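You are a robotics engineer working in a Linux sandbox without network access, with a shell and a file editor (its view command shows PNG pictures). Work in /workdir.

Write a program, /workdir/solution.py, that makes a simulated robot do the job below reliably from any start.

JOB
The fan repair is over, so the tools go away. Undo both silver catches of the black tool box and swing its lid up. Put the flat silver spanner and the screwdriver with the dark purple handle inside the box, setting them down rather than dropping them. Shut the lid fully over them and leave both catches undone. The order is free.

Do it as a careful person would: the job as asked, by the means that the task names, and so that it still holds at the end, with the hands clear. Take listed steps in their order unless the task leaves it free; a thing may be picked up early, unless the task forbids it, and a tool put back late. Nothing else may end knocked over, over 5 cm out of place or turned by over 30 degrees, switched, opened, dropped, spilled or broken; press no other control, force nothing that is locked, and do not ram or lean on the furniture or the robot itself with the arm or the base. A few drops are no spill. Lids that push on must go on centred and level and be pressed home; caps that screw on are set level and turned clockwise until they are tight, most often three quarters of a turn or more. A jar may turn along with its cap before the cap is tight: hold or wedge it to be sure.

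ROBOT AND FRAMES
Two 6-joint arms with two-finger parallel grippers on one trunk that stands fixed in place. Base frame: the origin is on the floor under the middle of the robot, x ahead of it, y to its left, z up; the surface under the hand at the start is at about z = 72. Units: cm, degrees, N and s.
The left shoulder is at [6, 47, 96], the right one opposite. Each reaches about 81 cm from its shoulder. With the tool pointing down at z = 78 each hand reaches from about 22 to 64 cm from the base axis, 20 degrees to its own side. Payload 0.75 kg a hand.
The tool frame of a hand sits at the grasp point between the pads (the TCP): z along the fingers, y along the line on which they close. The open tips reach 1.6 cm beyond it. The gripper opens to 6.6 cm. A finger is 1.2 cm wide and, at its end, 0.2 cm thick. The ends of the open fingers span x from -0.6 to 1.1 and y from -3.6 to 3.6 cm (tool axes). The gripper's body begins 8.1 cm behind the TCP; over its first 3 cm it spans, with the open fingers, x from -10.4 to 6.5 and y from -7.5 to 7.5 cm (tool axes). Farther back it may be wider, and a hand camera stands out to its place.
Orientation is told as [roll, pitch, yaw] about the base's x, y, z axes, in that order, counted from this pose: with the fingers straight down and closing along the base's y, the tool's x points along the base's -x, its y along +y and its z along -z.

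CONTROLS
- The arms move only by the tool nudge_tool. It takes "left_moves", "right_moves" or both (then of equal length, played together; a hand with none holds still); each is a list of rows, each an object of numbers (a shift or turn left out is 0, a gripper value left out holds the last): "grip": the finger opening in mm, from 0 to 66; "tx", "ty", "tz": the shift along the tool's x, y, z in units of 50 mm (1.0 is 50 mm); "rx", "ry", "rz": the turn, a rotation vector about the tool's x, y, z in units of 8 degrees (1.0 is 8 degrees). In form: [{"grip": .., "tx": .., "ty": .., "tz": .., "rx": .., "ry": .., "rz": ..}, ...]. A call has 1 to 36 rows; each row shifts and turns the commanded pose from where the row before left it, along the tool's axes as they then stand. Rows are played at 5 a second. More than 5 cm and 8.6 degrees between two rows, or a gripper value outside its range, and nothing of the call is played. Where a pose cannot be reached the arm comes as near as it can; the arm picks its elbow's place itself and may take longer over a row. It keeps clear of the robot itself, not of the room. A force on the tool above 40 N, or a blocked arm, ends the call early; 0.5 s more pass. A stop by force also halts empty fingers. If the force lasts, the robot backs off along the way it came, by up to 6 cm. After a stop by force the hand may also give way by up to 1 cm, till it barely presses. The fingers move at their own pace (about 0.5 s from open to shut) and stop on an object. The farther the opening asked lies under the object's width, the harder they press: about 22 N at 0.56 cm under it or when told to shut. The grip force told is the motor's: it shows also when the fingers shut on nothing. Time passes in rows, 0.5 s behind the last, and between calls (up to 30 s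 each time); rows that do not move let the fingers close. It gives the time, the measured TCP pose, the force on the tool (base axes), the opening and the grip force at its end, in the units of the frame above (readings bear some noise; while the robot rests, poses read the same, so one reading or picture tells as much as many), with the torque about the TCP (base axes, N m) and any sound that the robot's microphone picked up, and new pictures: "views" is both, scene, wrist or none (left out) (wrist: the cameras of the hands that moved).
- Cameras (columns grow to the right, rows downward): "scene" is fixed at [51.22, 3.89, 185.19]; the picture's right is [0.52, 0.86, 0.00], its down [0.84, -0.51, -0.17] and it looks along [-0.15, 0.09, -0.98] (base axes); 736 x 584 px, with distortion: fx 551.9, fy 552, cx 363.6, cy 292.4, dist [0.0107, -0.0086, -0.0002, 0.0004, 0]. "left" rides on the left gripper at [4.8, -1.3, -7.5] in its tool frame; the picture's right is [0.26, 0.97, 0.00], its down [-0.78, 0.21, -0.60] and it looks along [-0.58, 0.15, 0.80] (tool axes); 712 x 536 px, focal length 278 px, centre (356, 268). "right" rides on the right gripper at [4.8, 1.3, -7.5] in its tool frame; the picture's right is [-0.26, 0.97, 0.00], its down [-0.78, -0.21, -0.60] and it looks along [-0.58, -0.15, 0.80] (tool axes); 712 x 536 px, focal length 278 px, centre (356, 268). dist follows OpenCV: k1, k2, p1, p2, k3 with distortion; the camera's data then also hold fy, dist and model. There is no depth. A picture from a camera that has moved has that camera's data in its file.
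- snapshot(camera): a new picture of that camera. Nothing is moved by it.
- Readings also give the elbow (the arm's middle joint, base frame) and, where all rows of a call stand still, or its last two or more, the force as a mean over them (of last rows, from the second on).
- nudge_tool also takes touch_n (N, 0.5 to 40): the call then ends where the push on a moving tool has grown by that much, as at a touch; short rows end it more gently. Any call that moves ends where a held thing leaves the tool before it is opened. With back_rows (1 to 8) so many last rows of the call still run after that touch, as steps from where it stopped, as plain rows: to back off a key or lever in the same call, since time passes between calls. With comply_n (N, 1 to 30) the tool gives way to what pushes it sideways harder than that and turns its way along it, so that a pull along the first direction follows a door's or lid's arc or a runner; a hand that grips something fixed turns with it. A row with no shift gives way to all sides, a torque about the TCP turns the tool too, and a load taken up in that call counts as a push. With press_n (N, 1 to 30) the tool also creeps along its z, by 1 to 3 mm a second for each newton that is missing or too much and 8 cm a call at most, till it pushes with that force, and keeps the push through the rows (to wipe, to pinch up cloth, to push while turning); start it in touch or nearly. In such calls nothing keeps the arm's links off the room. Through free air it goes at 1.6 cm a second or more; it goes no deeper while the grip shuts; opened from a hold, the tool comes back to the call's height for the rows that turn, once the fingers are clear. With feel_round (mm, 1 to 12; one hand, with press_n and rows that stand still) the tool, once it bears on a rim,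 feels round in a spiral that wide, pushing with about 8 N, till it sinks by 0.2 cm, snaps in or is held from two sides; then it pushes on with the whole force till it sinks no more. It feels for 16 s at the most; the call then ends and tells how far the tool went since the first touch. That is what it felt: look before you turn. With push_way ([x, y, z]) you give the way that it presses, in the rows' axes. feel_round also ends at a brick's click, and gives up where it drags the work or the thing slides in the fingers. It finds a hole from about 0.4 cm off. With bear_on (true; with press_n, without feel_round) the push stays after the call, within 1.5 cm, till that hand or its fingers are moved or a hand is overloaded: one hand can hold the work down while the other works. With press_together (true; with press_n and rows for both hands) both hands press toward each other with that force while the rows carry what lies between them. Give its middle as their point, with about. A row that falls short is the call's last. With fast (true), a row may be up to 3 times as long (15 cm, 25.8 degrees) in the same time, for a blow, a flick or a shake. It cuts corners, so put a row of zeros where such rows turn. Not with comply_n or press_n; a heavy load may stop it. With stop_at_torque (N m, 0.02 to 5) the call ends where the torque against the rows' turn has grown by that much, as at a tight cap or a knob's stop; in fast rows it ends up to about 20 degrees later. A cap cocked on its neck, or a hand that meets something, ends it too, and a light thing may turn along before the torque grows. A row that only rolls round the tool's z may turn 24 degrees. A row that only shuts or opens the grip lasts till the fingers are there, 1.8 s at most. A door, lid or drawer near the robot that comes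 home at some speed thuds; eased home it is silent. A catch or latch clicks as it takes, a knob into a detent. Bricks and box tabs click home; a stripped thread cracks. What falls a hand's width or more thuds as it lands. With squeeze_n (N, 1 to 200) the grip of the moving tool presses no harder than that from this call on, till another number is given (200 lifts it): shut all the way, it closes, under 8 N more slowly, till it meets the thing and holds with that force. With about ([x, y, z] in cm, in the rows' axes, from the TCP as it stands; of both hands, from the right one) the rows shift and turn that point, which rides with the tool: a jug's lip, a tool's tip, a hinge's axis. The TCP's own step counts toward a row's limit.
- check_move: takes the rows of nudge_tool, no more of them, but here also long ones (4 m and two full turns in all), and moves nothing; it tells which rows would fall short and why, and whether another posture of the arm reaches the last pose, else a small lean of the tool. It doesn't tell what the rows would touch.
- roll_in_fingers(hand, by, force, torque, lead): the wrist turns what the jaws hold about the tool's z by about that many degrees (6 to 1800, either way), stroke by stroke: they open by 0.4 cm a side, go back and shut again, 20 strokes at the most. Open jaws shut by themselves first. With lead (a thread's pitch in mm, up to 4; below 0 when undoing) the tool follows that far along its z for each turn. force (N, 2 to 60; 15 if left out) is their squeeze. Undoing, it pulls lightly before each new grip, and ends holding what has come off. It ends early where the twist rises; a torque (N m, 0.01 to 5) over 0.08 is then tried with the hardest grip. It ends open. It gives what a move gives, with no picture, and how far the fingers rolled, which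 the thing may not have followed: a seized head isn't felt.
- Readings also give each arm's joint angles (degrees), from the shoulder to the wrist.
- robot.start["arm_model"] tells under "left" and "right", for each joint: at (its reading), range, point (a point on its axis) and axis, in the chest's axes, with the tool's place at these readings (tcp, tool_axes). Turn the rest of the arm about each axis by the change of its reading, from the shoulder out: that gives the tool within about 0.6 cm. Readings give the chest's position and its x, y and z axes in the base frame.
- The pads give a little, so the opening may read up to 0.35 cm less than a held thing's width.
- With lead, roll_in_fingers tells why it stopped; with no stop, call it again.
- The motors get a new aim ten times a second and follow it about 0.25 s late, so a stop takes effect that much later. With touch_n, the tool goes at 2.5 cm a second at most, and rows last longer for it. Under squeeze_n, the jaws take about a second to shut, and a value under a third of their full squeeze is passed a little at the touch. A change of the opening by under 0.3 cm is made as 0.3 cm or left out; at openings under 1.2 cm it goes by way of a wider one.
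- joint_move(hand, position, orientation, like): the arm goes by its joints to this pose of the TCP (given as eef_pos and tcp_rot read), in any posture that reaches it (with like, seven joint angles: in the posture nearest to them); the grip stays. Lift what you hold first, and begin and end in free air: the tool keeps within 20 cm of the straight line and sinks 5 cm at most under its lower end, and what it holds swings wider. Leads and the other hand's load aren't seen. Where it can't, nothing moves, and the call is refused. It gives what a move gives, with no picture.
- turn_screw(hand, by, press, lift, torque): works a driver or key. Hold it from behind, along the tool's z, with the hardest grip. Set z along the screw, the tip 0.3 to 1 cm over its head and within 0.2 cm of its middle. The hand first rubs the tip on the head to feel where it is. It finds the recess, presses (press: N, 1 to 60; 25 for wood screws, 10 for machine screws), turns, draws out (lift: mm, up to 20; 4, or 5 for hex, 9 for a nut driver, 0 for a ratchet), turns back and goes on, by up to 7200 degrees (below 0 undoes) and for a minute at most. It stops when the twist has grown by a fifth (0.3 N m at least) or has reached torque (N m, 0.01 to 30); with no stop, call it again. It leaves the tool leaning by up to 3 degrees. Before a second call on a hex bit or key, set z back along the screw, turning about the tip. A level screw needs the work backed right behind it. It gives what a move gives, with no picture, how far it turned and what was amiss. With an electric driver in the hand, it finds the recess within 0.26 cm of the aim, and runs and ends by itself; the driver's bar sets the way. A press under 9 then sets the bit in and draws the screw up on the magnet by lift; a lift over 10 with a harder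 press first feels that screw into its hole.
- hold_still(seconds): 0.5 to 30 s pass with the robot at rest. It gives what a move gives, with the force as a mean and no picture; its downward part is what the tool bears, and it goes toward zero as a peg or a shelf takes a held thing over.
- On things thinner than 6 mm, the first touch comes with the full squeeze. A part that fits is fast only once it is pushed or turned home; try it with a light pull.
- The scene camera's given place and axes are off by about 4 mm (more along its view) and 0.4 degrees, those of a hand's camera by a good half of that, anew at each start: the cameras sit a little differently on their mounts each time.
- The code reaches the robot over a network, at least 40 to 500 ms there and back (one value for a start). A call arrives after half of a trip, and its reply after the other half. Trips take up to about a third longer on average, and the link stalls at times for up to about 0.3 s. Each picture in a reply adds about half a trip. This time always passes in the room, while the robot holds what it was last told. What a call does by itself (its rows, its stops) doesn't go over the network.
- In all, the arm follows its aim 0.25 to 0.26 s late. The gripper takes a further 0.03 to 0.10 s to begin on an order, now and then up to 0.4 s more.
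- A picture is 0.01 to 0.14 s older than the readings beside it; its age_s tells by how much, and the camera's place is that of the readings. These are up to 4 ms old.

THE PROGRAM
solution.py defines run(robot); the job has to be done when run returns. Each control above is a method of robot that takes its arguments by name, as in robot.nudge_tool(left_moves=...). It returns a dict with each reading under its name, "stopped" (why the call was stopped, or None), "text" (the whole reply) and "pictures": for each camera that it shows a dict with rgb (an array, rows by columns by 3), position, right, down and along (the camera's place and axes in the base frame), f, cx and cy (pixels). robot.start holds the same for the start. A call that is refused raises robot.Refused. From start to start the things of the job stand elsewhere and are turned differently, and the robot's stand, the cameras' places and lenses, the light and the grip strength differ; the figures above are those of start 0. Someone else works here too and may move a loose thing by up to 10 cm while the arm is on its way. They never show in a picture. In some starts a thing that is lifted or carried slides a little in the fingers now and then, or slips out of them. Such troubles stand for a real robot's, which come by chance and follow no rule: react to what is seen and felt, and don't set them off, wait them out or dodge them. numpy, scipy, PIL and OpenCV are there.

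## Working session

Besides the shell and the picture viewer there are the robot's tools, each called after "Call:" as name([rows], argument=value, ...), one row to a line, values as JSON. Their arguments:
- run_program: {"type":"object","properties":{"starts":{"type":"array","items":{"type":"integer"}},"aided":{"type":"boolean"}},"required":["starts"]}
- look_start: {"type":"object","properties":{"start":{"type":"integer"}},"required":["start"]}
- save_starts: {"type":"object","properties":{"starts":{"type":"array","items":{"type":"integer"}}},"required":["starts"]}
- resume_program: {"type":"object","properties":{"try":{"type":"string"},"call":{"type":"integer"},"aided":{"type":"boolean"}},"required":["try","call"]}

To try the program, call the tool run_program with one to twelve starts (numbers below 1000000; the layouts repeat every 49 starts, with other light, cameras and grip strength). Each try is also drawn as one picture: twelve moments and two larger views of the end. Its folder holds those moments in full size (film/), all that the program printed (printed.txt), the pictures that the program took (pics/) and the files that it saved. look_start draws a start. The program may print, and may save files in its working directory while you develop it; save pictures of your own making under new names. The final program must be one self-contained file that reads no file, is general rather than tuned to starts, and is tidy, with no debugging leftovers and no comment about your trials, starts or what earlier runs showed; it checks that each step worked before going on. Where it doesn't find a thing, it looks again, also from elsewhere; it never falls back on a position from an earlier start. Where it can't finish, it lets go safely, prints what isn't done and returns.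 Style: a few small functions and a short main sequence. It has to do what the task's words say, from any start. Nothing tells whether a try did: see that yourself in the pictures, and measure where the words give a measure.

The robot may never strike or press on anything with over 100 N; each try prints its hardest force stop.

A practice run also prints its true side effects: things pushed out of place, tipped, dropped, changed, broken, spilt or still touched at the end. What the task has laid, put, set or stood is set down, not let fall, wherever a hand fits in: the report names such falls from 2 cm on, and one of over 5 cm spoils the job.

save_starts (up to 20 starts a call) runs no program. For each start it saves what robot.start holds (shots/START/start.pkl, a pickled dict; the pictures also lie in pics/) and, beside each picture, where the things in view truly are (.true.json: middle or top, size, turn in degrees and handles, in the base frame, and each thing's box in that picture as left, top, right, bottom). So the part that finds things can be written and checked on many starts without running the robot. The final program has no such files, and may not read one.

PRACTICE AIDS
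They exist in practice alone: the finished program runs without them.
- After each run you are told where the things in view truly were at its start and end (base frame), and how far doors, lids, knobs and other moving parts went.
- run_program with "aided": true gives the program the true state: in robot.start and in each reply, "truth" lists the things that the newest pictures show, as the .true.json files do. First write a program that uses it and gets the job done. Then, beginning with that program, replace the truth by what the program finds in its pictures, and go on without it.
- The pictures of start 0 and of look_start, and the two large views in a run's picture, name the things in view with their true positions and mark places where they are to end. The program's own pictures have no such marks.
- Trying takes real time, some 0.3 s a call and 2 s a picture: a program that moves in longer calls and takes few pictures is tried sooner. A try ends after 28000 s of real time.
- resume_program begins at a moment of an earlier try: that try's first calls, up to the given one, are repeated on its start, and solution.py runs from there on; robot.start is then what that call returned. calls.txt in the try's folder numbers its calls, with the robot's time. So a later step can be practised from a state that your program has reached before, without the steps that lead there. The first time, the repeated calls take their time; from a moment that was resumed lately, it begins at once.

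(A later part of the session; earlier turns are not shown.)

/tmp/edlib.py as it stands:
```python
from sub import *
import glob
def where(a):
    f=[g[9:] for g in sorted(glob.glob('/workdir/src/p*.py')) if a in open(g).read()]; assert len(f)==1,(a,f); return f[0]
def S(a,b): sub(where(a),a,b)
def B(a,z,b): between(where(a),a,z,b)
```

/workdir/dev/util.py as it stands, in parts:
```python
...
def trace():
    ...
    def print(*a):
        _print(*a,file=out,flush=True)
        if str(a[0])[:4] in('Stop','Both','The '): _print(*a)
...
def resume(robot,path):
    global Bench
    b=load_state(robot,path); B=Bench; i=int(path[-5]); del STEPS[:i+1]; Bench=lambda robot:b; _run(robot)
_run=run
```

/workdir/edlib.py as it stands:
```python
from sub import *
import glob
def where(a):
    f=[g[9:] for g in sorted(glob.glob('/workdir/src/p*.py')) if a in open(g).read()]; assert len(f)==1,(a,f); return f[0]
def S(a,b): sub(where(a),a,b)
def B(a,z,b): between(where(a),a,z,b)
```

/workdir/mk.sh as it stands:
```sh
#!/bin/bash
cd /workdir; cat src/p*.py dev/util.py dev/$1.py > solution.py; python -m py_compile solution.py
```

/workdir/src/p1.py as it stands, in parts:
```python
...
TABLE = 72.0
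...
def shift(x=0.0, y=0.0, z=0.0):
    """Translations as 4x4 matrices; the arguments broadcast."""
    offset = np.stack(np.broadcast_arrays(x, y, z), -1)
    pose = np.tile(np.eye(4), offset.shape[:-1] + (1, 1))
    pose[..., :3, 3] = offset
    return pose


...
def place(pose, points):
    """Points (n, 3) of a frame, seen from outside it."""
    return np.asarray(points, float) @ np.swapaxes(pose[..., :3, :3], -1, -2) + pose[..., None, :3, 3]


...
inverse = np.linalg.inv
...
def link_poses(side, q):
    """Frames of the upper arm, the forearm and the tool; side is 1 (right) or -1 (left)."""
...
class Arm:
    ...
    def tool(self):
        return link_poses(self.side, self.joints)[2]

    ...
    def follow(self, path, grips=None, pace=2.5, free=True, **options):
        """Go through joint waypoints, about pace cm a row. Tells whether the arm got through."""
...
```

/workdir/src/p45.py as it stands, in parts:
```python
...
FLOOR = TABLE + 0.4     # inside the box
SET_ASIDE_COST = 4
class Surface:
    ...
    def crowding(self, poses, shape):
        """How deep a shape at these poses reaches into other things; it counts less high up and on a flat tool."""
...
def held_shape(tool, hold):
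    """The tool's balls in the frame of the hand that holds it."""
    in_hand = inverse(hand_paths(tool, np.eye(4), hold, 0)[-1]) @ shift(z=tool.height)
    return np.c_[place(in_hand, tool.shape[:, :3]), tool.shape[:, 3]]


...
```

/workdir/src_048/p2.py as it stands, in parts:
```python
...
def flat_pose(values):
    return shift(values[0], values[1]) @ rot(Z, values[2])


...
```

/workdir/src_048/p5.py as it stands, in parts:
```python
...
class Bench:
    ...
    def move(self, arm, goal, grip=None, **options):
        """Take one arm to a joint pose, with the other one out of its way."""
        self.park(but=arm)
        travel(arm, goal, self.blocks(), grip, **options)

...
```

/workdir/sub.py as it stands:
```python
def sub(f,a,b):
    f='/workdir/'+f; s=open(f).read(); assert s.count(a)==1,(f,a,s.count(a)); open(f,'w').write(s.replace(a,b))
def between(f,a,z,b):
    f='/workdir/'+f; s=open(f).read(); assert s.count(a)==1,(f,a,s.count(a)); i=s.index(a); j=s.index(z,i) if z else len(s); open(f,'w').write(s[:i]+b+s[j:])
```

```bash
cd /workdir && cat > dev/e31.py <<'EOF'
def run(robot):
    trace(); resume(robot,'/workdir/runs/048_start117/s4.pkl')
EOF
./mk.sh e31; sed -n '/== open the lid/,$p' runs/049_start98/trace.txt | cut -c1-130 | sed -n 10,26p
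```

```text
 find spa l [ 27.9 -10.3 120. ] 1.16
 next spa r [-10   0] 0 -> [49.1 -9.6 72.4] 61 -10 5s
 find spa r [ 28.8 -12.7 297. ] 0.9
 find spa None [ 27.8 -10.2 120. ] 0.71
 next spa r [-10   0] 0 -> [49.  -9.6 72.4] 61 -10 5s
 find spa r [ 27.9 -10.4 120. ] 0.93
   come_down r 416.3 err [0.1 0.1 0.1] gap 3.28 ner [27.4, -11.1, 72.4] -60.0 t1 ver [31.8, 19.8, 73.3] -161.0 t30  
   take_up r 417.8 err [-0.1  0.1 -0.1] gap 3.32 ner [27.4, -11.1, 72.4] -60.0 t1 ver [31.8, 19.8, 73.3] -161.0 t30  
   take_up r 419.3 err [-0.1  0.1  0. ] gap 1.26 ner [27.7, -10.9, 72.5] -61.0 t1 ver [31.8, 19.8, 73.3] -161.0 t30  
TEXT ['right_force: [-4.2, -6.1, -0.2]', 'right_grip_force: 20.0', 'stopped in row 5 (right hand): the held thing left the tool; t
   go_up r 421.6 err [-0.2 -0.1 -8.2] gap 0.0 l 100.0 r 100.0 lid 105.0 box [45.1, -10.3, 78.1] -89.0 t0  NOT OK stopped in row 5 
 find spa None [ 28.3 -10.7 297. ] 0.71
 next spa r [-10   0] 0 -> [49.1 -9.6 72.4] 61 -10 6s
 find spa r [ 28.2 -10.5 117. ] 0.84
   come_down r 448.4 err [-0.  -0.1  0.3] gap 3.28 ner [27.6, -11.0, 72.4] -61.0 t1 ver [31.8, 19.8, 73.3] -161.0 t30  
   take_up r 450.0 err [-0. -0. -0.] gap 3.3 ner [27.6, -11.0, 72.4] -61.0 t1 ver [31.8, 19.8, 73.3] -161.0 t30  
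   take_up r 451.5 err [-0. -0. -0.] gap 1.26 ner [27.7, -11.0, 72.4] -62.0 t1 ver [31.8, 19.8, 73.3] -161.0 t30  
```

Call:
resume_program(try="048_start117", call=80, aided=true)

```text
start 117: the program ran to its end; ended at 639 s after 82 calls; force stops 0; side effects: none; picture: runs/050_start117/film.png
truly, at the start (base frame, cm): left tool box catch middle [39.6, 11.2, 84.3], turned to 0.0 degrees (shut 0.0, open 100.0); right tool box catch middle [39.6, -11.2, 84.3], turned to 0.0 degrees (shut 0.0, open 100.0); tool box lid middle [50.8, 0.0, 88.7], turned to -0.0 degrees (shut 0.0, open 105.0); spanner middle [42.2, 35.3, 72.4], turned 97.0 degrees; tool box middle [50.9, 0.0, 78.1], turned -90.0 degrees; cross-head screwdriver middle [33.8, 6.3, 73.5], turned -71.0 degrees
truly, at the end (base frame, cm): left tool box catch middle [38.5, 11.9, 81.4], turned to 100.0 degrees (shut 0.0, open 100.0); right tool box catch middle [38.4, -10.5, 81.4], turned to 100.0 degrees (shut 0.0, open 100.0); tool box lid middle [50.9, 0.6, 88.7], turned to -0.0 degrees (shut 0.0, open 105.0); spanner middle [55.0, -2.4, 72.8], turned 61.0 degrees; tool box middle [50.9, 0.6, 78.1], turned -90.0 degrees; cross-head screwdriver middle [52.0, -5.7, 73.7], turned -95.0 degrees
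truly, parts that move: left tool box catch turns from 0 (shut) to 100 (open) degrees: 0 at the start, 0 to 100 on the way, 100 at the end; right tool box catch turns from 0 (shut) to 100 (open) degrees: 0 at the start, 0 to 100 on the way, 100 at the end; tool box lid turns from 0 (shut) to 105 (open) degrees: -0 at the start, -0 to 105 on the way, -0 at the end; right table drawer slides from 0 (shut) to 300 (open) mm: 0 at the start, 0 to 0 on the way, 0 at the end; left table drawer slides from 0 (shut) to 300 (open) mm: 0 at the start, 0 to 0 on the way, 0 at the end; rim ring clip turns from 0 (shut) to 80 (open) degrees: 80 at the start, 80 to 80 on the way, 80 at the end
Both tools are in the box, the lid is shut and the catches are undone.
```

```bash
cd /workdir && cut -c1-150 runs/050_start117/trace.txt | head -36
```

```text
 find spa None [42.3 35.7 96. ] 0.92
 next spa l [ 10 180] 0 -> [53.9 -2.5 72.4] 59 -30 10s
 find spa l [42.  35.6 96. ] 1.17
   come_down l 312.9 err [0.2 0.  0.3] gap 3.36 ner [42.2, 35.3, 72.4] 97.0 t1 ver [40.5, 48.1, 73.3] -122.0 t30  
   take_up l 314.2 err [-0.   0.1 -0.1] gap 3.31 ner [42.2, 35.3, 72.4] 97.0 t1 ver [40.5, 48.1, 73.3] -122.0 t30  
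   take_up l 315.4 err [-0.1  0.1 -0. ] gap 1.27 ner [42.2, 35.4, 72.5] 96.0 t1 ver [40.5, 48.1, 73.3] -122.0 t30  
TEXT ['left_force: [3.6, -1.8, 0.3]', 'left_grip_force: 17.0', 'stopped in row 6 (left hand): the held thing left the tool; the commanded pose is now 
   come_down l 325.6 err [-0.1 -0.   2.9] gap 0.0 ner [54.9, -2.5, 72.8] 60.0 t1 ver [40.5, 48.1, 73.3] -122.0 t30  NOT OK stopped in row 6 (left hand
 find spa l [ 53.4  -4.6 240. ] 0.96
 next spa r [-20   0] 0 -> [52.9 -5.5 72.4] 74 -10 13s
 find spa r [54.8 -2.2 60. ] 0.71
 find spa None [ 37.7 -51.1 348. ] 0.39
 find spa r [54.4 -2.3 60. ] 0.63
 next spa r [-30   0] 0 -> [52.9  0.5 72.4] 44 0 12s
 find spa r [54.4 -2.3 60. ] 0.61
 find spa None [ 37.7 -51.1 348. ] 0.39
 find spa r [54.4 -2.3 60. ] 0.66
 next spa r [-30 180] 0 -> [53.9 -1.  72.4] 74 -10 12s
 find spa r [55.  -2.3 60. ] 0.58
 find spa None [ 37.7 -51.1 348. ] 0.39
 find spa r [54.7 -2.4 60. ] 0.65
 next spa r [-30   0] 0 -> [51.9 -7.  72.4] 89 0 16s
 find spa r [54.4 -2.3 60. ] 0.58
   come_down r 500.5 err [0.7 1.4 3.2] gap 3.24 ner [54.9, -2.5, 72.8] 60.0 t1 ver [40.5, 48.1, 73.3] -122.0 t30  
 find spa None [ 37.7 -51.1 348. ] 0.4
 find spa r [54.4 -2.3 60. ] 0.64
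Not done: the spanner slipped into the box and could not be laid down anew.
 find scr None [ 40.7  48.4 237. ] 0.6
 next scr l [-30   0] -5 -> [51.9 -5.5 72.4] -90 10 21s
 find scr l [ 40.2  48.1 240. ] 1.41
   come_down l 558.6 err [0.1 0.1 0.3] gap 4.44 ner [54.9, -2.5, 72.8] 60.0 t1 ver [40.5, 48.1, 73.3] -122.0 t30  
   take_up l 559.8 err [0.1 0.  0. ] gap 4.42 ner [54.9, -2.5, 72.8] 60.0 t1 ver [40.5, 48.1, 73.3] -122.0 t30  
   take_up l 561.0 err [ 0.1  0.  -0. ] gap 2.86 ner [54.9, -2.5, 72.8] 60.0 t1 ver [40.5, 48.1, 73.3] -122.0 t30  
   come_down l 578.4 err [ 0.1 -0.1  0.2] gap 2.83 ner [54.9, -2.5, 72.8] 60.0 t1 ver [52.0, -5.6, 73.9] -92.0 t11  
   set_down l 580.4 err [ 0.2 -0.3  0.4] gap 4.42 ner [54.9, -2.5, 72.8] 60.0 t1 ver [51.9, -5.7, 73.7] -96.0 t30  
 find scr l [ 51.7  -5.5 261. ] 1.59
```

```bash
cd /workdir && cat > /tmp/ed.py <<'EOF'
from edlib import *
S('''    take = Handling(arms, tool, here, tool.rolls, later, 0.3)
''','''    take = Handling(arms, tool, here, tool.rolls, later, 0.3, floor if tool.level == FLOOR else None)
''')
S('''    if costs.min() > 2 * SET_ASIDE_COST and len(rests):''','''    if costs.min() > 2 * SET_ASIDE_COST and len(rests) and tool.level == TABLE:''')
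EOF
PYTHONPATH=/workdir python /tmp/ed.py
cat > dev/e32.py <<'EOF'
def run(robot):
    global set_down, Handling
    trace(); sd=set_down; done=set(); H=Handling
    def set_down(bench,arm,tool,hold,path,anyhow=False):
        p=place(inverse(flat_pose(bench.box)),link_poses(arm.side,path[-1])[2][None,:3,3])[0]
        if tool.name not in done and abs(p[0])<10 and abs(p[1])<20:
            done.add(tool.name); bench.move(arm,path[0],load=[held_shape(tool,hold)])
            if tool.name=='screwdriver': arm.follow(path[1:2])
            arm.follow([arm.joints],arm.gap+0.8,pace=5,free=False); arm.follow([arm.joints],0,free=False); print('DROPPED',tool.name)
        return sd(bench,arm,tool,hold,path,anyhow)
    def Handling(arms,tool,rests,rolls,blocks,room,surface=None):
        h=H(arms,tool,rests,rolls,blocks,room,surface)
        if len(rests)==1 and surface:
            g=H(arms,tool,rests,rolls,blocks,room); i=h.costs.argmin()
            print(' take cost %.1f plain %.1f own %.1f'%(h.costs.min(),g.costs.ravel()[i],1.5*surface.crowding(rests@shift(z=tool.height),tool.shape)[0]))
        return h
    _run(robot)
EOF
./mk.sh e32
```

```text
(no output)
```

Call:
run_program(starts=[128,129,131,132,134,135], aided=true)

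```text
start 128: the program ran to its end; ended at 404 s after 116 calls; force stops 0; side effects: spanner was dropped, not set down; picture: runs/051_start128/film.png
truly, at the start (base frame, cm): left tool box catch middle [44.6, 11.2, 84.3], turned to 0.0 degrees (shut 0.0, open 100.0); right tool box catch middle [44.6, -11.2, 84.3], turned to 0.0 degrees (shut 0.0, open 100.0); tool box lid middle [55.8, 0.0, 88.7], turned to -0.0 degrees (shut 0.0, open 105.0); spanner middle [46.7, 40.9, 72.4], turned 104.0 degrees; tool box middle [55.9, 0.0, 78.1], turned -90.0 degrees; cross-head screwdriver middle [36.0, 6.3, 73.5], turned 72.0 degrees
truly, at the end (base frame, cm): left tool box catch middle [43.1, 10.6, 81.4], turned to 100.0 degrees (shut 0.0, open 100.0); right tool box catch middle [43.4, -11.8, 81.4], turned to 100.0 degrees (shut 0.0, open 100.0); tool box lid middle [55.7, -0.5, 88.7], turned to -0.0 degrees (shut 0.0, open 105.0); spanner middle [55.8, 1.0, 72.8], turned -28.0 degrees; tool box middle [55.8, -0.5, 78.1], turned -89.0 degrees
truly, parts that move: left tool box catch turns from 0 (shut) to 100 (open) degrees: 0 at the start, 0 to 100 on the way, 100 at the end; right tool box catch turns from 0 (shut) to 100 (open) degrees: 0 at the start, 0 to 100 on the way, 100 at the end; tool box lid turns from 0 (shut) to 105 (open) degrees: -0 at the start, -0 to 105 on the way, -0 at the end; rim ring clip turns from 0 (shut) to 80 (open) degrees: 80 at the start, 80 to 80 on the way, 80 at the end
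Both tools are in the box, the lid is shut and the catches are undone.

start 129: the program ran to its end; ended at 584 s after 177 calls; force stops 0; side effects: none; picture: runs/051_start129/film.png
truly, at the start (base frame, cm): left tool box catch middle [39.1, 11.3, 84.3], turned to 0.0 degrees (shut 0.0, open 100.0); right tool box catch middle [34.7, -10.7, 84.3], turned to 0.0 degrees (shut 0.0, open 100.0); tool box lid middle [47.9, -1.9, 88.7], turned to -0.0 degrees (shut 0.0, open 105.0); spanner middle [33.2, 43.0, 72.4], turned -170.0 degrees; tool box middle [48.0, -1.9, 78.1], turned -101.0 degrees; cross-head screwdriver middle [27.3, 25.0, 73.5], turned 74.0 degrees
truly, at the end (base frame, cm): left tool box catch middle [37.2, 10.7, 81.4], turned to 100.0 degrees (shut 0.0, open 100.0); right tool box catch middle [33.2, -11.4, 81.4], turned to 100.0 degrees (shut 0.0, open 100.0); tool box lid middle [47.5, -2.6, 88.7], turned to -0.0 degrees (shut 0.0, open 105.0); spanner middle [47.7, -8.4, 72.8], turned -99.0 degrees; tool box middle [47.5, -2.6, 78.1], turned -100.0 degrees; cross-head screwdriver middle [48.6, -10.9, 73.7], turned -110.0 degrees
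truly, parts that move: left tool box catch turns from 0 (shut) to 100 (open) degrees: 0 at the start, 0 to 100 on the way, 100 at the end; right tool box catch turns from 0 (shut) to 100 (open) degrees: 0 at the start, 0 to 100 on the way, 100 at the end; tool box lid turns from 0 (shut) to 105 (open) degrees: -0 at the start, -0 to 105 on the way, -0 at the end; rim ring clip turns from 0 (shut) to 80 (open) degrees: 80 at the start, 80 to 80 on the way, 80 at the end
Both tools are in the box, the lid is shut and the catches are undone.

start 131: the program ran to its end; ended at 651 s after 210 calls; force stops 1, the hardest at 40 N; side effects: none; picture: runs/051_start131/film.png
truly, at the start (base frame, cm): left tool box catch middle [39.4, -1.5, 84.3], turned to 0.0 degrees (shut 0.0, open 100.0); right tool box catch middle [42.0, -23.7, 84.3], turned to 0.0 degrees (shut 0.0, open 100.0); tool box lid middle [51.8, -11.3, 88.7], turned to -0.0 degrees (shut 0.0, open 105.0); spanner middle [50.8, 26.7, 72.4], turned -98.0 degrees; tool box middle [51.9, -11.3, 78.1], turned -83.0 degrees; cross-head screwdriver middle [35.0, -3.9, 73.5], turned -90.0 degrees
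truly, at the end (base frame, cm): left tool box catch middle [38.1, -1.9, 81.4], turned to 100.0 degrees (shut 0.0, open 100.0); right tool box catch middle [41.0, -24.1, 81.4], turned to 100.0 degrees (shut 0.0, open 100.0); tool box lid middle [51.9, -11.4, 88.7], turned to -0.0 degrees (shut 0.0, open 105.0); spanner middle [55.7, -12.1, 72.8], turned 85.0 degrees; tool box middle [52.0, -11.4, 78.1], turned -83.0 degrees; cross-head screwdriver middle [53.9, -17.1, 73.7], turned -88.0 degrees
truly, parts that move: left tool box catch turns from 0 (shut) to 100 (open) degrees: 0 at the start, 0 to 100 on the way, 100 at the end; right tool box catch turns from 0 (shut) to 100 (open) degrees: 0 at the start, 0 to 100 on the way, 100 at the end; tool box lid turns from 0 (shut) to 105 (open) degrees: -0 at the start, -0 to 105 on the way, -0 at the end
Both tools are in the box, the lid is shut and the catches are undone.

start 132: the program ran to its end; ended at 642 s after 183 calls; force stops 0; side effects: spanner was dropped, not set down; picture: runs/051_start132/film.png
truly, at the start (base frame, cm): left tool box catch middle [35.3, 9.8, 84.3], turned to 0.0 degrees (shut 0.0, open 100.0); right tool box catch middle [34.0, -12.5, 84.3], turned to 0.0 degrees (shut 0.0, open 100.0); tool box lid middle [45.8, -2.0, 88.7], turned to -0.0 degrees (shut 0.0, open 105.0); spanner middle [28.0, 30.0, 72.4], turned 134.0 degrees; tool box middle [45.9, -2.0, 78.1], turned -93.0 degrees; cross-head screwdriver middle [30.0, 11.1, 73.5], turned -90.0 degrees
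truly, at the end (base frame, cm): left tool box catch middle [32.9, 9.4, 81.4], turned to 100.0 degrees (shut 0.0, open 100.0); right tool box catch middle [32.2, -13.0, 81.4], turned to 100.0 degrees (shut 0.0, open 100.0); tool box lid middle [45.0, -2.2, 88.7], turned to -0.0 degrees (shut 0.0, open 105.0); spanner middle [48.2, -4.6, 72.8], turned 69.0 degrees; tool box middle [45.1, -2.2, 78.1], turned -92.0 degrees; cross-head screwdriver middle [42.7, -10.7, 75.1], turned 67.0 degrees
truly, parts that move: left tool box catch turns from 0 (shut) to 100 (open) degrees: 0 at the start, 0 to 100 on the way, 100 at the end; right tool box catch turns from 0 (shut) to 100 (open) degrees: 0 at the start, 0 to 100 on the way, 100 at the end; tool box lid turns from 0 (shut) to 105 (open) degrees: -0 at the start, -0 to 105 on the way, -0 at the end; right table drawer slides from 0 (shut) to 300 (open) mm: 0 at the start, 0 to 0 on the way, 0 at the end; left table drawer slides from 0 (shut) to 300 (open) mm: 0 at the start, 0 to 0 on the way, 0 at the end
Both tools are in the box, the lid is shut and the catches are undone.

start 134: the program ran to its end; ended at 487 s after 145 calls; force stops 0; side effects: spanner was dropped, not set down; picture: runs/051_start134/film.png
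truly, at the start (base frame, cm): left tool box catch middle [44.6, 11.2, 84.3], turned to 0.0 degrees (shut 0.0, open 100.0); right tool box catch middle [44.6, -11.2, 84.3], turned to 0.0 degrees (shut 0.0, open 100.0); tool box lid middle [55.8, 0.0, 88.7], turned to -0.0 degrees (shut 0.0, open 105.0); spanner middle [33.5, 25.2, 72.4], turned 89.0 degrees; tool box middle [55.9, 0.0, 78.1], turned -90.0 degrees; cross-head screwdriver middle [34.1, 3.9, 73.5], turned 75.0 degrees
truly, at the end (base frame, cm): left tool box catch middle [43.1, 11.9, 81.4], turned to 100.0 degrees (shut 0.0, open 100.0); right tool box catch middle [43.0, -10.5, 81.4], turned to 100.0 degrees (shut 0.0, open 100.0); tool box lid middle [55.5, 0.7, 88.7], turned to -0.0 degrees (shut 0.0, open 105.0); spanner middle [56.1, 2.5, 72.8], turned -14.0 degrees; tool box middle [55.6, 0.7, 78.1], turned -90.0 degrees
truly, parts that move: left tool box catch turns from 0 (shut) to 100 (open) degrees: 0 at the start, 0 to 100 on the way, 100 at the end; right tool box catch turns from 0 (shut) to 100 (open) degrees: 0 at the start, 0 to 100 on the way, 100 at the end; tool box lid turns from 0 (shut) to 105 (open) degrees: -0 at the start, -0 to 105 on the way, -0 at the end; right table drawer slides from 0 (shut) to 300 (open) mm: 0 at the start, 0 to 0 on the way, 0 at the end
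Both tools are in the box, the lid is shut and the catches are undone.

start 135: the program ran to its end; ended at 560 s after 172 calls; force stops 0; side effects: none; picture: runs/051_start135/film.png
truly, at the start (base frame, cm): left tool box catch middle [39.6, 6.2, 84.3], turned to 0.0 degrees (shut 0.0, open 100.0); right tool box catch middle [39.6, -16.2, 84.3], turned to 0.0 degrees (shut 0.0, open 100.0); tool box lid middle [50.8, -5.0, 88.7], turned to -0.0 degrees (shut 0.0, open 105.0); spanner middle [28.4, 38.1, 72.4], turned -92.0 degrees; tool box middle [50.9, -5.0, 78.1], turned -90.0 degrees; cross-head screwdriver middle [32.3, -2.4, 73.5], turned -73.0 degrees
truly, at the end (base frame, cm): left tool box catch middle [37.9, 4.9, 81.4], turned to 100.0 degrees (shut 0.0, open 100.0); right tool box catch middle [38.6, -17.5, 81.4], turned to 100.0 degrees (shut 0.0, open 100.0); tool box lid middle [50.7, -5.9, 88.7], turned to -0.0 degrees (shut 0.0, open 105.0); spanner middle [54.2, -7.4, 72.8], turned -103.0 degrees; tool box middle [50.8, -5.9, 78.1], turned -88.0 degrees; cross-head screwdriver middle [51.3, -12.0, 73.7], turned -91.0 degrees
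truly, parts that move: left tool box catch turns from 0 (shut) to 100 (open) degrees: 0 at the start, 0 to 100 on the way, 100 at the end; right tool box catch turns from 0 (shut) to 100 (open) degrees: 0 at the start, 0 to 100 on the way, 100 at the end; tool box lid turns from 0 (shut) to 105 (open) degrees: -0 at the start, -0 to 105 on the way, -0 at the end
Both tools are in the box, the lid is shut and the catches are undone.
```

```bash
cd /workdir && for s in 128 132 134 131; do echo "#### $s"; sed -n '/DROPPED spanner/,/== put/p' runs/051_start$s/trace.txt | grep -v "^TEXT\|saved\|==\| look" | sed 's/err //; s/ ver .*//' | cut -c1-92 | head -17; done
```

```text
#### 128
DROPPED spanner
 find spa l [ 55.8   0.5 330. ] 0.83
 take cost inf plain inf own 0.9
 next spa None 3s
Not done: the spanner slipped into the box and could not be laid down anew.
 find scr None [35.5  5.7 72. ] 0.74
 next scr r [-10   0] 0 -> [57.7 -6.9 72.4] 75 -10 15s
 find scr r [35.4  6.  72. ] 0.98
   come_down r 326.8 [-0.   0.2  0.5] gap 4.45 ner [55.8, 0.9, 72.8] -28.0 t1
   take_up r 328.1 [-0.1  0.2  0. ] gap 4.45 ner [55.8, 0.9, 72.8] -28.0 t1
   take_up r 329.4 [-0.2 -0.1  0. ] gap 2.48 ner [55.8, 0.9, 72.8] -28.0 t1
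   set_down r 339.6 [-0.1 -0.2 -0.3] gap 3.28 ner [55.8, 0.9, 72.8] -28.0 t1
   set_down r 340.9 [-0.  -0.2 -0.3] gap 0.0 ner [55.8, 0.9, 72.8] -28.0 t1
DROPPED screwdriver
 find scr r [ 54.5  -7.5 102. ] 0.98
 take cost inf plain inf own 1.1
 next scr None 6s
#### 132
DROPPED spanner
 find spa l [ 48.6  -5.2 249. ] 1.24
 take cost 10.7 plain 4.0 own 0.7
 next spa r [-20   0] -3 -> [47.5 -2.2 72.4] 43 0 5s
 find spa r [ 48.6  -4.6 249. ] 1.04
   come_down r 402.8 [0.3 0.8 1.2] gap 3.3 ner [48.1, -4.7, 72.8] 69.0 t1
 find spa None [ 48.5  -4.8 249. ] 0.55
 take cost 9.2 plain 3.5 own 0.9
 next spa r [-20 180] -3 -> [48.4 -3.7 72.4] 73 -10 5s
 find spa r [ 48.9  -3.9 249. ] 0.97
   come_down r 436.1 [0.2 0.7 1. ] gap 3.26 ner [48.1, -4.7, 72.8] 69.0 t1
   take_up r 437.4 [0.1 0.2 0.1] gap 3.26 ner [48.1, -4.7, 72.8] 69.0 t1
   take_up r 438.8 [-0.1  0.1  0. ] gap 0.0 ner [48.1, -4.7, 72.8] 69.0 t1
 find spa None [ 48.5  -4.8 249. ] 0.56
 take cost 9.3 plain 3.4 own 1.0
 next spa r [-20 180] -3 -> [48.4 -3.8 72.4] 73 -10 6s
 find spa r [49.  -3.7 69. ] 0.98
#### 134
DROPPED spanner
 find spa l [ 56.    2.6 345. ] 0.65
 take cost inf plain inf own 0.3
 next spa None 8s
Not done: the spanner slipped into the box and could not be laid down anew.
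 find scr None [33.5  3.6 75. ] 0.65
 next scr r [-10   0] 0 -> [54.5 -5.3 72.4] 104 -10 6s
 find scr r [33.6  3.8 75. ] 0.85
   come_down r 357.9 [-0.1 -0.1  0.1] gap 4.41 ner [56.3, 2.5, 72.8] -14.0 t1
   take_up r 359.3 [-0.  -0.  -0.1] gap 4.41 ner [56.3, 2.5, 72.8] -14.0 t1
   take_up r 360.9 [0.1 0.  0.1] gap 2.48 ner [56.3, 2.5, 72.8] -14.0 t1
   set_down r 371.4 [-0.2  0.1 -0.4] gap 3.25 ner [56.3, 2.5, 72.8] -14.0 t1
   set_down r 372.7 [-0.2 -0.  -0.6] gap 0.0 ner [56.3, 2.5, 72.8] -14.0 t1
DROPPED screwdriver
 find scr r [ 55.2  -4.6 105. ] 0.73
 take cost 16.4 plain 3.5 own 0.8
 next scr r [-10   0] -15 -> [57.5 -5.3 72.4] 74 -10 3s
#### 131
DROPPED spanner
 find spa r [ 54.9 -12.8 264. ] 0.69
 take cost 7.5 plain 4.0 own 0.1
 next spa r [ 20 180] 3 -> [ 55.1 -12.5  72.4] -98 10 5s
 find spa r [ 54.9 -13.  261. ] 0.82
   come_down r 468.2 [0.6 0.5 1.3] gap 3.32 ner [54.9, -12.6, 72.8] 84.0 t1
 find spa None [ 55.  -12.6 264. ] 0.55
 take cost 7.4 plain 4.0 own 0.0
 next spa r [10  0] 6 -> [ 55.1 -12.5  72.4] -98 10 5s
 find spa r [ 54.9 -12.9 261. ] 0.77
   come_down r 495.6 [0.2 0.3 0.5] gap 3.28 ner [54.9, -12.6, 72.8] 84.0 t1
   take_up r 496.8 [0.3 0.2 0.2] gap 3.3 ner [54.9, -12.6, 72.8] 84.0 t1
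   take_up r 499.2 [ 0.  0. -0.] gap 1.24 ner [55.2, -12.6, 72.8] 84.0 t1
   come_down r 508.2 [0.1 0.4 0.4] gap 1.24 ner [55.2, -12.3, 73.0] 84.0 t4
   set_down r 510.2 [0.3 0.3 0.4] gap 3.24 ner [55.2, -12.2, 72.8] 84.0 t1
 find spa r [ 55.5 -12.   81. ] 0.82
 find scr None [ 32.7 -25.1  81. ] 0.85
```

```bash
cd /workdir && ./mk.sh e20 && python -m pyflakes <(cat src/p*.py) 2>&1 | head
```

```text
python3.13: No module named pyflakes
```

Call:
run_program(starts=[153,159,163,171,173,176,136,137,167,180], aided=true)

```text
start 153: the program ran to its end; ended at 591 s after 169 calls; force stops 0; side effects: none; picture: runs/052_start153/film.png
truly, at the start (base frame, cm): left tool box catch middle [58.8, -18.1, 84.3], turned to 0.0 degrees (shut 0.0, open 100.0); right tool box catch middle [57.1, 4.2, 84.3], turned to 0.0 degrees (shut 0.0, open 100.0); tool box lid middle [46.8, -7.8, 88.7], turned to -0.0 degrees (shut 0.0, open 105.0); spanner middle [28.7, 28.6, 72.4], turned 39.0 degrees; tool box middle [46.7, -7.8, 78.1], turned 94.0 degrees; cross-head screwdriver middle [25.4, 2.3, 73.5], turned -85.0 degrees
truly, at the end (base frame, cm): left tool box catch middle [60.4, -16.0, 81.4], turned to 100.0 degrees (shut 0.0, open 100.0); right tool box catch middle [56.3, 6.0, 81.4], turned to 100.0 degrees (shut 0.0, open 100.0); tool box lid middle [46.1, -7.2, 88.7], turned to -0.0 degrees (shut 0.0, open 105.0); spanner middle [44.2, 0.4, 72.8], turned 100.0 degrees; tool box middle [46.0, -7.3, 78.1], turned 101.0 degrees; cross-head screwdriver middle [46.2, -10.5, 73.7], turned -23.0 degrees
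truly, parts that move: left tool box catch turns from 0 (shut) to 100 (open) degrees: 0 at the start, 0 to 100 on the way, 100 at the end; right tool box catch turns from 0 (shut) to 100 (open) degrees: 0 at the start, 0 to 100 on the way, 100 at the end; tool box lid turns from 0 (shut) to 105 (open) degrees: -0 at the start, -0 to 105 on the way, -0 at the end; right table drawer slides from 0 (shut) to 300 (open) mm: 0 at the start, 0 to 0 on the way, 0 at the end; rim ring clip turns from 0 (shut) to 80 (open) degrees: 80 at the start, 80 to 80 on the way, 80 at the end
Both tools are in the box, the lid is shut and the catches are undone.

start 159: the program ran to its end; ended at 589 s after 167 calls; force stops 0; side effects: none; picture: runs/052_start159/film.png
truly, at the start (base frame, cm): left tool box catch middle [58.0, -15.2, 84.3], turned to 0.0 degrees (shut 0.0, open 100.0); right tool box catch middle [55.7, 7.1, 84.3], turned to 0.0 degrees (shut 0.0, open 100.0); tool box lid middle [45.7, -5.2, 88.7], turned to -0.0 degrees (shut 0.0, open 105.0); spanner middle [25.7, 26.4, 72.4], turned -95.0 degrees; tool box middle [45.6, -5.2, 78.1], turned 96.0 degrees; cross-head screwdriver middle [27.4, 3.9, 73.5], turned 107.0 degrees
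truly, at the end (base frame, cm): left tool box catch middle [58.9, -12.6, 81.4], turned to 100.0 degrees (shut 0.0, open 100.0); right tool box catch middle [53.9, 9.3, 81.4], turned to 100.0 degrees (shut 0.0, open 100.0); tool box lid middle [44.3, -4.5, 88.7], turned to -0.0 degrees (shut 0.0, open 105.0); spanner middle [43.7, -5.8, 72.8], turned -1.0 degrees; tool box middle [44.2, -4.5, 78.1], turned 103.0 degrees; cross-head screwdriver middle [40.6, 3.1, 73.5], turned 122.0 degrees
truly, parts that move: left tool box catch turns from 0 (shut) to 100 (open) degrees: 0 at the start, 0 to 100 on the way, 100 at the end; right tool box catch turns from 0 (shut) to 100 (open) degrees: 0 at the start, 0 to 100 on the way, 100 at the end; tool box lid turns from 0 (shut) to 105 (open) degrees: -0 at the start, -0 to 105 on the way, -0 at the end; rim ring clip turns from 0 (shut) to 80 (open) degrees: 80 at the start, 80 to 80 on the way, 80 at the end
Both tools are in the box, the lid is shut and the catches are undone.

start 163: the program ran to its end; ended at 578 s after 168 calls; force stops 0; side effects: none; picture: runs/052_start163/film.png
truly, at the start (base frame, cm): left tool box catch middle [60.7, -10.9, 84.3], turned to 0.0 degrees (shut 0.0, open 100.0); right tool box catch middle [56.5, 11.1, 84.3], turned to 0.0 degrees (shut 0.0, open 100.0); tool box lid middle [47.6, -2.0, 88.7], turned to -0.0 degrees (shut 0.0, open 105.0); spanner middle [28.7, 36.6, 72.4], turned -128.0 degrees; tool box middle [47.5, -2.0, 78.1], turned 101.0 degrees; cross-head screwdriver middle [28.1, 12.4, 73.5], turned 84.0 degrees
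truly, at the end (base frame, cm): left tool box catch middle [62.0, -8.5, 81.4], turned to 100.0 degrees (shut 0.0, open 100.0); right tool box catch middle [55.3, 12.9, 81.4], turned to 100.0 degrees (shut 0.0, open 100.0); tool box lid middle [46.8, -1.5, 88.7], turned to -0.0 degrees (shut 0.0, open 105.0); spanner middle [47.4, -3.6, 72.8], turned -12.0 degrees; tool box middle [46.7, -1.5, 78.1], turned 107.0 degrees; cross-head screwdriver middle [44.6, -4.5, 74.2], turned -101.0 degrees
truly, parts that move: left tool box catch turns from 0 (shut) to 100 (open) degrees: 0 at the start, 0 to 100 on the way, 100 at the end; right tool box catch turns from 0 (shut) to 100 (open) degrees: 0 at the start, 0 to 100 on the way, 100 at the end; tool box lid turns from 0 (shut) to 105 (open) degrees: -0 at the start, -0 to 105 on the way, -0 at the end; rim ring clip turns from 0 (shut) to 80 (open) degrees: 80 at the start, 80 to 80 on the way, 80 at the end
Both tools are in the box, the lid is shut and the catches are undone.

start 171: the program ran to its end; ended at 888 s after 250 calls; force stops 0; side effects: none; picture: runs/052_start171/film.png
truly, at the start (base frame, cm): left tool box catch middle [56.0, -15.8, 84.3], turned to 0.0 degrees (shut 0.0, open 100.0); right tool box catch middle [56.0, 6.6, 84.3], turned to 0.0 degrees (shut 0.0, open 100.0); tool box lid middle [44.8, -4.5, 88.7], turned to -0.0 degrees (shut 0.0, open 105.0); spanner middle [36.5, 30.4, 72.4], turned -79.0 degrees; tool box middle [44.7, -4.5, 78.1], turned 90.0 degrees; cross-head screwdriver middle [21.6, -7.4, 73.5], turned -93.0 degrees
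truly, at the end (base frame, cm): left tool box catch middle [58.3, -15.2, 81.4], turned to 100.0 degrees (shut 0.0, open 100.0); right tool box catch middle [58.6, 7.2, 81.4], turned to 100.0 degrees (shut 0.0, open 100.0); tool box lid middle [46.0, -3.9, 88.7], turned to -0.0 degrees (shut 0.0, open 105.0); spanner middle [45.8, 5.5, 72.8], turned 90.0 degrees; tool box middle [45.9, -3.9, 78.1], turned 89.0 degrees; cross-head screwdriver middle [42.8, 0.0, 73.6], turned -102.0 degrees
truly, parts that move: left tool box catch turns from 0 (shut) to 100 (open) degrees: 0 at the start, 0 to 100 on the way, 100 at the end; right tool box catch turns from 0 (shut) to 100 (open) degrees: 0 at the start, 0 to 100 on the way, 100 at the end; tool box lid turns from 0 (shut) to 105 (open) degrees: -0 at the start, -0 to 105 on the way, -0 at the end; rim ring clip turns from 0 (shut) to 80 (open) degrees: 80 at the start, 80 to 80 on the way, 80 at the end
Both tools are in the box, the lid is shut and the catches are undone.

start 173: the program ran to its end; ended at 754 s after 226 calls; force stops 0; side effects: none; picture: runs/052_start173/film.png
truly, at the start (base frame, cm): left tool box catch middle [59.1, -31.1, 84.3], turned to 0.0 degrees (shut 0.0, open 100.0); right tool box catch middle [60.7, -8.7, 84.3], turned to 0.0 degrees (shut 0.0, open 100.0); tool box lid middle [48.7, -19.1, 88.7], turned to -0.0 degrees (shut 0.0, open 105.0); spanner middle [41.3, 23.0, 72.4], turned -147.0 degrees; tool box middle [48.6, -19.1, 78.1], turned 86.0 degrees; cross-head screwdriver middle [26.7, -14.8, 73.5], turned 67.0 degrees
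truly, at the end (base frame, cm): left tool box catch middle [59.6, -32.1, 81.4], turned to 100.0 degrees (shut 0.0, open 100.0); right tool box catch middle [62.8, -9.9, 81.4], turned to 100.0 degrees (shut 0.0, open 100.0); tool box lid middle [48.9, -19.3, 88.7], turned to -0.0 degrees (shut 0.0, open 105.0); spanner middle [42.8, -23.3, 74.1], turned 85.0 degrees; tool box middle [48.8, -19.3, 78.1], turned 82.0 degrees
truly, parts that move: left tool box catch turns from 0 (shut) to 100 (open) degrees: 0 at the start, 0 to 100 on the way, 100 at the end; right tool box catch turns from 0 (shut) to 100 (open) degrees: 0 at the start, 0 to 100 on the way, 100 at the end; tool box lid turns from 0 (shut) to 105 (open) degrees: -0 at the start, -0 to 105 on the way, -0 at the end; rim ring clip turns from 0 (shut) to 80 (open) degrees: 80 at the start, 80 to 80 on the way, 80 at the end
Both tools are in the box, the lid is shut and the catches are undone.

start 176: the program ran to its end; ended at 648 s after 176 calls; force stops 0; side effects: none; picture: runs/052_start176/film.png
truly, at the start (base frame, cm): left tool box catch middle [56.3, -8.5, 84.3], turned to 0.0 degrees (shut 0.0, open 100.0); right tool box catch middle [59.8, 13.6, 84.3], turned to 0.0 degrees (shut 0.0, open 100.0); tool box lid middle [47.0, 4.3, 88.7], turned to -0.0 degrees (shut 0.0, open 105.0); spanner middle [43.5, 42.4, 72.4], turned 103.0 degrees; tool box middle [46.9, 4.3, 78.1], turned 81.0 degrees; cross-head screwdriver middle [25.1, 17.6, 73.5], turned 86.0 degrees
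truly, at the end (base frame, cm): left tool box catch middle [58.1, -6.9, 81.4], turned to 100.0 degrees (shut 0.0, open 100.0); right tool box catch middle [59.5, 15.4, 81.4], turned to 100.0 degrees (shut 0.0, open 100.0); tool box lid middle [46.4, 5.0, 88.7], turned to -0.0 degrees (shut 0.0, open 105.0); spanner middle [46.6, 15.3, 72.8], turned -93.0 degrees; tool box middle [46.3, 5.0, 78.1], turned 86.0 degrees; cross-head screwdriver middle [44.8, 11.0, 73.7], turned -86.0 degrees
truly, parts that move: left tool box catch turns from 0 (shut) to 100 (open) degrees: 0 at the start, 0 to 100 on the way, 100 at the end; right tool box catch turns from 0 (shut) to 100 (open) degrees: 0 at the start, 0 to 100 on the way, 100 at the end; tool box lid turns from 0 (shut) to 105 (open) degrees: -0 at the start, -0 to 105 on the way, -0 at the end; rim ring clip turns from 0 (shut) to 80 (open) degrees: 80 at the start, 80 to 80 on the way, 80 at the end
Both tools are in the box, the lid is shut and the catches are undone.

start 136: the program ran to its end; ended at 425 s after 127 calls; force stops 0; side effects: none; picture: runs/052_start136/film.png
truly, at the start (base frame, cm): left tool box catch middle [35.5, 10.5, 84.3], turned to 0.0 degrees (shut 0.0, open 100.0); right tool box catch middle [34.9, -11.9, 84.3], turned to 0.0 degrees (shut 0.0, open 100.0); tool box lid middle [46.4, -1.0, 88.7], turned to -0.0 degrees (shut 0.0, open 105.0); spanner middle [42.0, 26.6, 72.4], turned -2.0 degrees; tool box middle [46.5, -1.0, 78.1], turned -92.0 degrees; cross-head screwdriver middle [27.1, -2.8, 73.5], turned -108.0 degrees
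truly, at the end (base frame, cm): left tool box catch middle [33.7, 9.2, 81.4], turned to 100.0 degrees (shut 0.0, open 100.0); right tool box catch middle [33.9, -13.2, 81.4], turned to 100.0 degrees (shut 0.0, open 100.0); tool box lid middle [46.2, -1.9, 88.7], turned to -0.0 degrees (shut 0.0, open 105.0); spanner middle [49.6, -3.7, 72.8], turned 61.0 degrees; tool box middle [46.3, -1.9, 78.1], turned -89.0 degrees
truly, parts that move: left tool box catch turns from 0 (shut) to 100 (open) degrees: 0 at the start, 0 to 100 on the way, 100 at the end; right tool box catch turns from 0 (shut) to 100 (open) degrees: 0 at the start, 0 to 100 on the way, 100 at the end; tool box lid turns from 0 (shut) to 105 (open) degrees: -0 at the start, -0 to 105 on the way, -0 at the end; right table drawer slides from 0 (shut) to 300 (open) mm: 0 at the start, 0 to 0 on the way, 0 at the end; left table drawer slides from 0 (shut) to 300 (open) mm: 0 at the start, 0 to 0 on the way, 0 at the end
Both tools are in the box, the lid is shut and the catches are undone.

start 137: the program ran to its end; ended at 400 s after 124 calls; force stops 0; side effects: none; picture: runs/052_start137/film.png
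truly, at the start (base frame, cm): left tool box catch middle [44.6, 11.2, 84.3], turned to 0.0 degrees (shut 0.0, open 100.0); right tool box catch middle [44.6, -11.2, 84.3], turned to 0.0 degrees (shut 0.0, open 100.0); tool box lid middle [55.8, 0.0, 88.7], turned to -0.0 degrees (shut 0.0, open 105.0); spanner middle [37.2, 40.0, 72.4], turned 92.0 degrees; tool box middle [55.9, 0.0, 78.1], turned -90.0 degrees; cross-head screwdriver middle [36.2, 12.4, 73.5], turned 102.0 degrees
truly, at the end (base frame, cm): left tool box catch middle [42.8, 11.6, 81.4], turned to 100.0 degrees (shut 0.0, open 100.0); right tool box catch middle [43.1, -10.8, 81.4], turned to 100.0 degrees (shut 0.0, open 100.0); tool box lid middle [55.4, 0.6, 88.7], turned to -0.0 degrees (shut 0.0, open 105.0); spanner middle [56.0, 1.4, 72.8], turned -13.0 degrees; tool box middle [55.4, 0.6, 78.1], turned -89.0 degrees
truly, parts that move: left tool box catch turns from 0 (shut) to 100 (open) degrees: 0 at the start, 0 to 100 on the way, 100 at the end; right tool box catch turns from 0 (shut) to 100 (open) degrees: 0 at the start, 0 to 100 on the way, 100 at the end; tool box lid turns from 0 (shut) to 105 (open) degrees: -0 at the start, -0 to 105 on the way, -0 at the end; right table drawer slides from 0 (shut) to 300 (open) mm: 0 at the start, 0 to 0 on the way, 0 at the end; rim ring clip turns from 0 (shut) to 80 (open) degrees: 80 at the start, 80 to 80 on the way, 80 at the end
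Both tools are in the box, the lid is shut and the catches are undone.

start 167: the program ran to its end; ended at 675 s after 173 calls; force stops 0; side effects: none; picture: runs/052_start167/film.png
truly, at the start (base frame, cm): left tool box catch middle [40.0, -42.2, 84.3], turned to 0.0 degrees (shut 0.0, open 100.0); right tool box catch middle [58.2, -29.1, 84.3], turned to 0.0 degrees (shut 0.0, open 100.0); tool box lid middle [42.6, -26.5, 88.7], turned to -0.0 degrees (shut 0.0, open 105.0); spanner middle [63.1, 18.9, 72.4], turned -83.0 degrees; tool box middle [42.6, -26.5, 78.1], turned 36.0 degrees; cross-head screwdriver middle [30.4, -5.6, 73.5], turned -146.0 degrees
truly, at the end (base frame, cm): left tool box catch middle [40.7, -43.7, 81.4], turned to 100.0 degrees (shut 0.0, open 100.0); right tool box catch middle [58.9, -30.6, 81.4], turned to 100.0 degrees (shut 0.0, open 100.0); tool box lid middle [32.2, -12.7, 93.8], turned to 105.0 degrees (shut 0.0, open 105.0); spanner middle [64.7, 18.8, 72.4], turned -87.0 degrees; tool box middle [42.5, -27.0, 78.1], turned 36.0 degrees; cross-head screwdriver middle [45.6, -22.2, 73.7], turned 19.0 degrees
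truly, parts that move: left tool box catch turns from 0 (shut) to 100 (open) degrees: 0 at the start, 0 to 100 on the way, 100 at the end; right tool box catch turns from 0 (shut) to 100 (open) degrees: 0 at the start, 0 to 100 on the way, 100 at the end; tool box lid turns from 0 (shut) to 105 (open) degrees: -0 at the start, -0 to 105 on the way, 105 at the end; rim ring clip turns from 0 (shut) to 80 (open) degrees: 80 at the start, 80 to 80 on the way, 80 at the end
Stopped: the spanner could not be brought into the box. Not done: put the tools in, shut the lid.

start 180: the program ran to its end; ended at 675 s after 169 calls; force stops 0; side effects: none; picture: runs/052_start180/film.png
truly, at the start (base frame, cm): left tool box catch middle [39.4, -1.5, 84.3], turned to 0.0 degrees (shut 0.0, open 100.0); right tool box catch middle [42.0, -23.7, 84.3], turned to 0.0 degrees (shut 0.0, open 100.0); tool box lid middle [51.8, -11.3, 88.7], turned to -0.0 degrees (shut 0.0, open 105.0); spanner middle [50.8, 26.7, 72.4], turned -98.0 degrees; tool box middle [51.9, -11.3, 78.1], turned -83.0 degrees; cross-head screwdriver middle [35.0, -3.9, 73.5], turned -90.0 degrees
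truly, at the end (base frame, cm): left tool box catch middle [43.5, 0.2, 81.4], turned to 100.0 degrees (shut 0.0, open 100.0); right tool box catch middle [44.2, -22.2, 81.4], turned to 100.0 degrees (shut 0.0, open 100.0); tool box lid middle [56.3, -10.6, 88.7], turned to -0.0 degrees (shut 0.0, open 105.0); spanner middle [56.9, -8.4, 72.8], turned 154.0 degrees; tool box middle [56.4, -10.6, 78.1], turned -88.0 degrees; cross-head screwdriver middle [59.4, -18.0, 73.5], turned -89.0 degrees
truly, parts that move: left tool box catch turns from 0 (shut) to 100 (open) degrees: 0 at the start, 0 to 100 on the way, 100 at the end; right tool box catch turns from 0 (shut) to 100 (open) degrees: 0 at the start, 0 to 100 on the way, 100 at the end; tool box lid turns from 0 (shut) to 105 (open) degrees: -0 at the start, -0 to 105 on the way, -0 at the end; rim ring clip turns from 0 (shut) to 80 (open) degrees: 80 at the start, 80 to 80 on the way, 80 at the end
Both tools are in the box, the lid is shut and the catches are undone.
```

```bash
cd /workdir && grep -v "^TEXT\|saved\|swing_by\|undo_catch" runs/052_start167/trace.txt | sed 's/err //; s/ ver .*//' | cut -c1-100 | head -42; echo; grep "MOVED\| look\|slide\|==" runs/052_start180/trace.txt | cut -c1-110 | head -24
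```

```text
cal 20 (array([ 42.07, -26.24, 124.9 ]), np.float64(0.5370141457642061)) [array([-0. ,  0.4, -0. ,  
== find the box [ 42.07 -26.24 -55.1 ]
 find spa None [62.9 18.7 96. ] 1.08
 find scr None [ 30.6  -5.4 213. ] 0.71
== find the tools [ 42.07 -26.25 -54.85]
 find spa None [62.9 18.7 96. ] 1.08
 next spa l [20  0] -6 -> [44.  2. 72.] 80 0 39s
 find spa l [62.8 19.2 96. ] 1.66
   come_down l 148.3 [0.4 0.1 0.3] gap 3.3 ner [63.1, 18.9, 72.4] -83.0 t1
   take_up l 149.5 [ 0.3 -0.1  0.2] gap 3.3 ner [63.1, 18.9, 72.4] -83.0 t1
   take_up l 152.0 [0.2 0.1 0.2] gap 0.0 ner [64.7, 18.8, 72.4] -87.0 t1
 find spa None [64.5 18.8 90. ] 1.06
 wait spa None 10s
 find scr None [ 30.5  -5.5 210. ] 0.7
 next scr r [  0 180] 0 -> [ 58. -50.  72.] -100 0 13s
 find scr r [ 30.3  -5.  213. ] 1.17
   come_down r 200.6 [0.1 0.1 0. ] gap 4.42 ner [64.7, 18.8, 72.4] -87.0 t1
   take_up r 201.8 [-0.1 -0.  -0.1] gap 4.42 ner [64.7, 18.8, 72.4] -87.0 t1
   take_up r 203.6 [ 0. -0. -0.] gap 2.46 ner [64.7, 18.8, 72.4] -87.0 t1
   come_down r 219.3 [0.5 0.  0.5] gap 2.46 ner [64.7, 18.8, 72.4] -87.0 t1
   set_down r 221.4 [ 0.5 -0.   0.2] gap 4.38 ner [64.7, 18.8, 72.4] -87.0 t1
 find scr r [ 59.1 -50.3 258. ] 1.2
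 wait scr r [0 0] 0 -> [ 48.1 -24.4  72.4] -114 0 5s
 find spa None [64.5 18.8 90. ] 1.06
 wait spa None 9s
== clear the tools out of the way [ 42.08 -26.25 -54.86]
== undo the catches [ 42.08 -26.25 -54.85]
 find spa None [64.5 18.8 90. ] 1.07
 wait spa None 12s
 find scr None [ 59.1 -50.1 261. ] 0.79
 wait scr r [0 0] 0 -> [ 48.1 -24.4  72.4] -114 0 6s
 find spa None [64.5 18.8 90. ] 1.07
 wait spa None 22s
 wait spa None 12s
 wait spa None 11s
 wait spa None 10s
== open the lid [ 41.99 -26.39 -54.7 ]
 find spa None [64.5 18.8 90. ] 1.06
 next spa None 9s
 find scr None [ 59.1 -50.1 261. ] 0.75
 next scr r [0 0] 0 -> [ 44.5 -22.1  72.4] 20 10 7s
 find scr r [ 59.3 -50.4 261. ] 1.31

== find the box [ 52.3  -11.35 186.24]
== find the tools [ 52.3  -11.35 186.25]
== clear the tools out of the way [ 52.31 -11.35 186.18]
== undo the catches [ 52.3  -11.36 186.23]
MOVED tool box [ 51.9 -11.3  78.1] [ 55.7 -10.1  78.1] slide_box 344.5
   slide_box r 344.5 err [-0.6  0.5 -0. ] gap 6.48 l 100.0 r 100.0 lid -0.0 box [55.7, -10.1, 78.1] -90.0 t0  
   slide_box r 349.3 err [-0.  -0.2 -0.5] gap 6.44 l 100.0 r 100.0 lid -0.0 box [55.7, -10.1, 78.1] -90.0 t0  
 look [ 56.21 -10.18 179.19] 0 [0.88, 0.36]
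 look [ 56.72 -10.64 180.95] 105 [0.67, 0.88]
== open the lid [ 56.72 -10.64 180.95]
== put the tools in [ 56.72 -10.65 180.98]
== shut the lid [ 56.9  -10.68 181.42]
```

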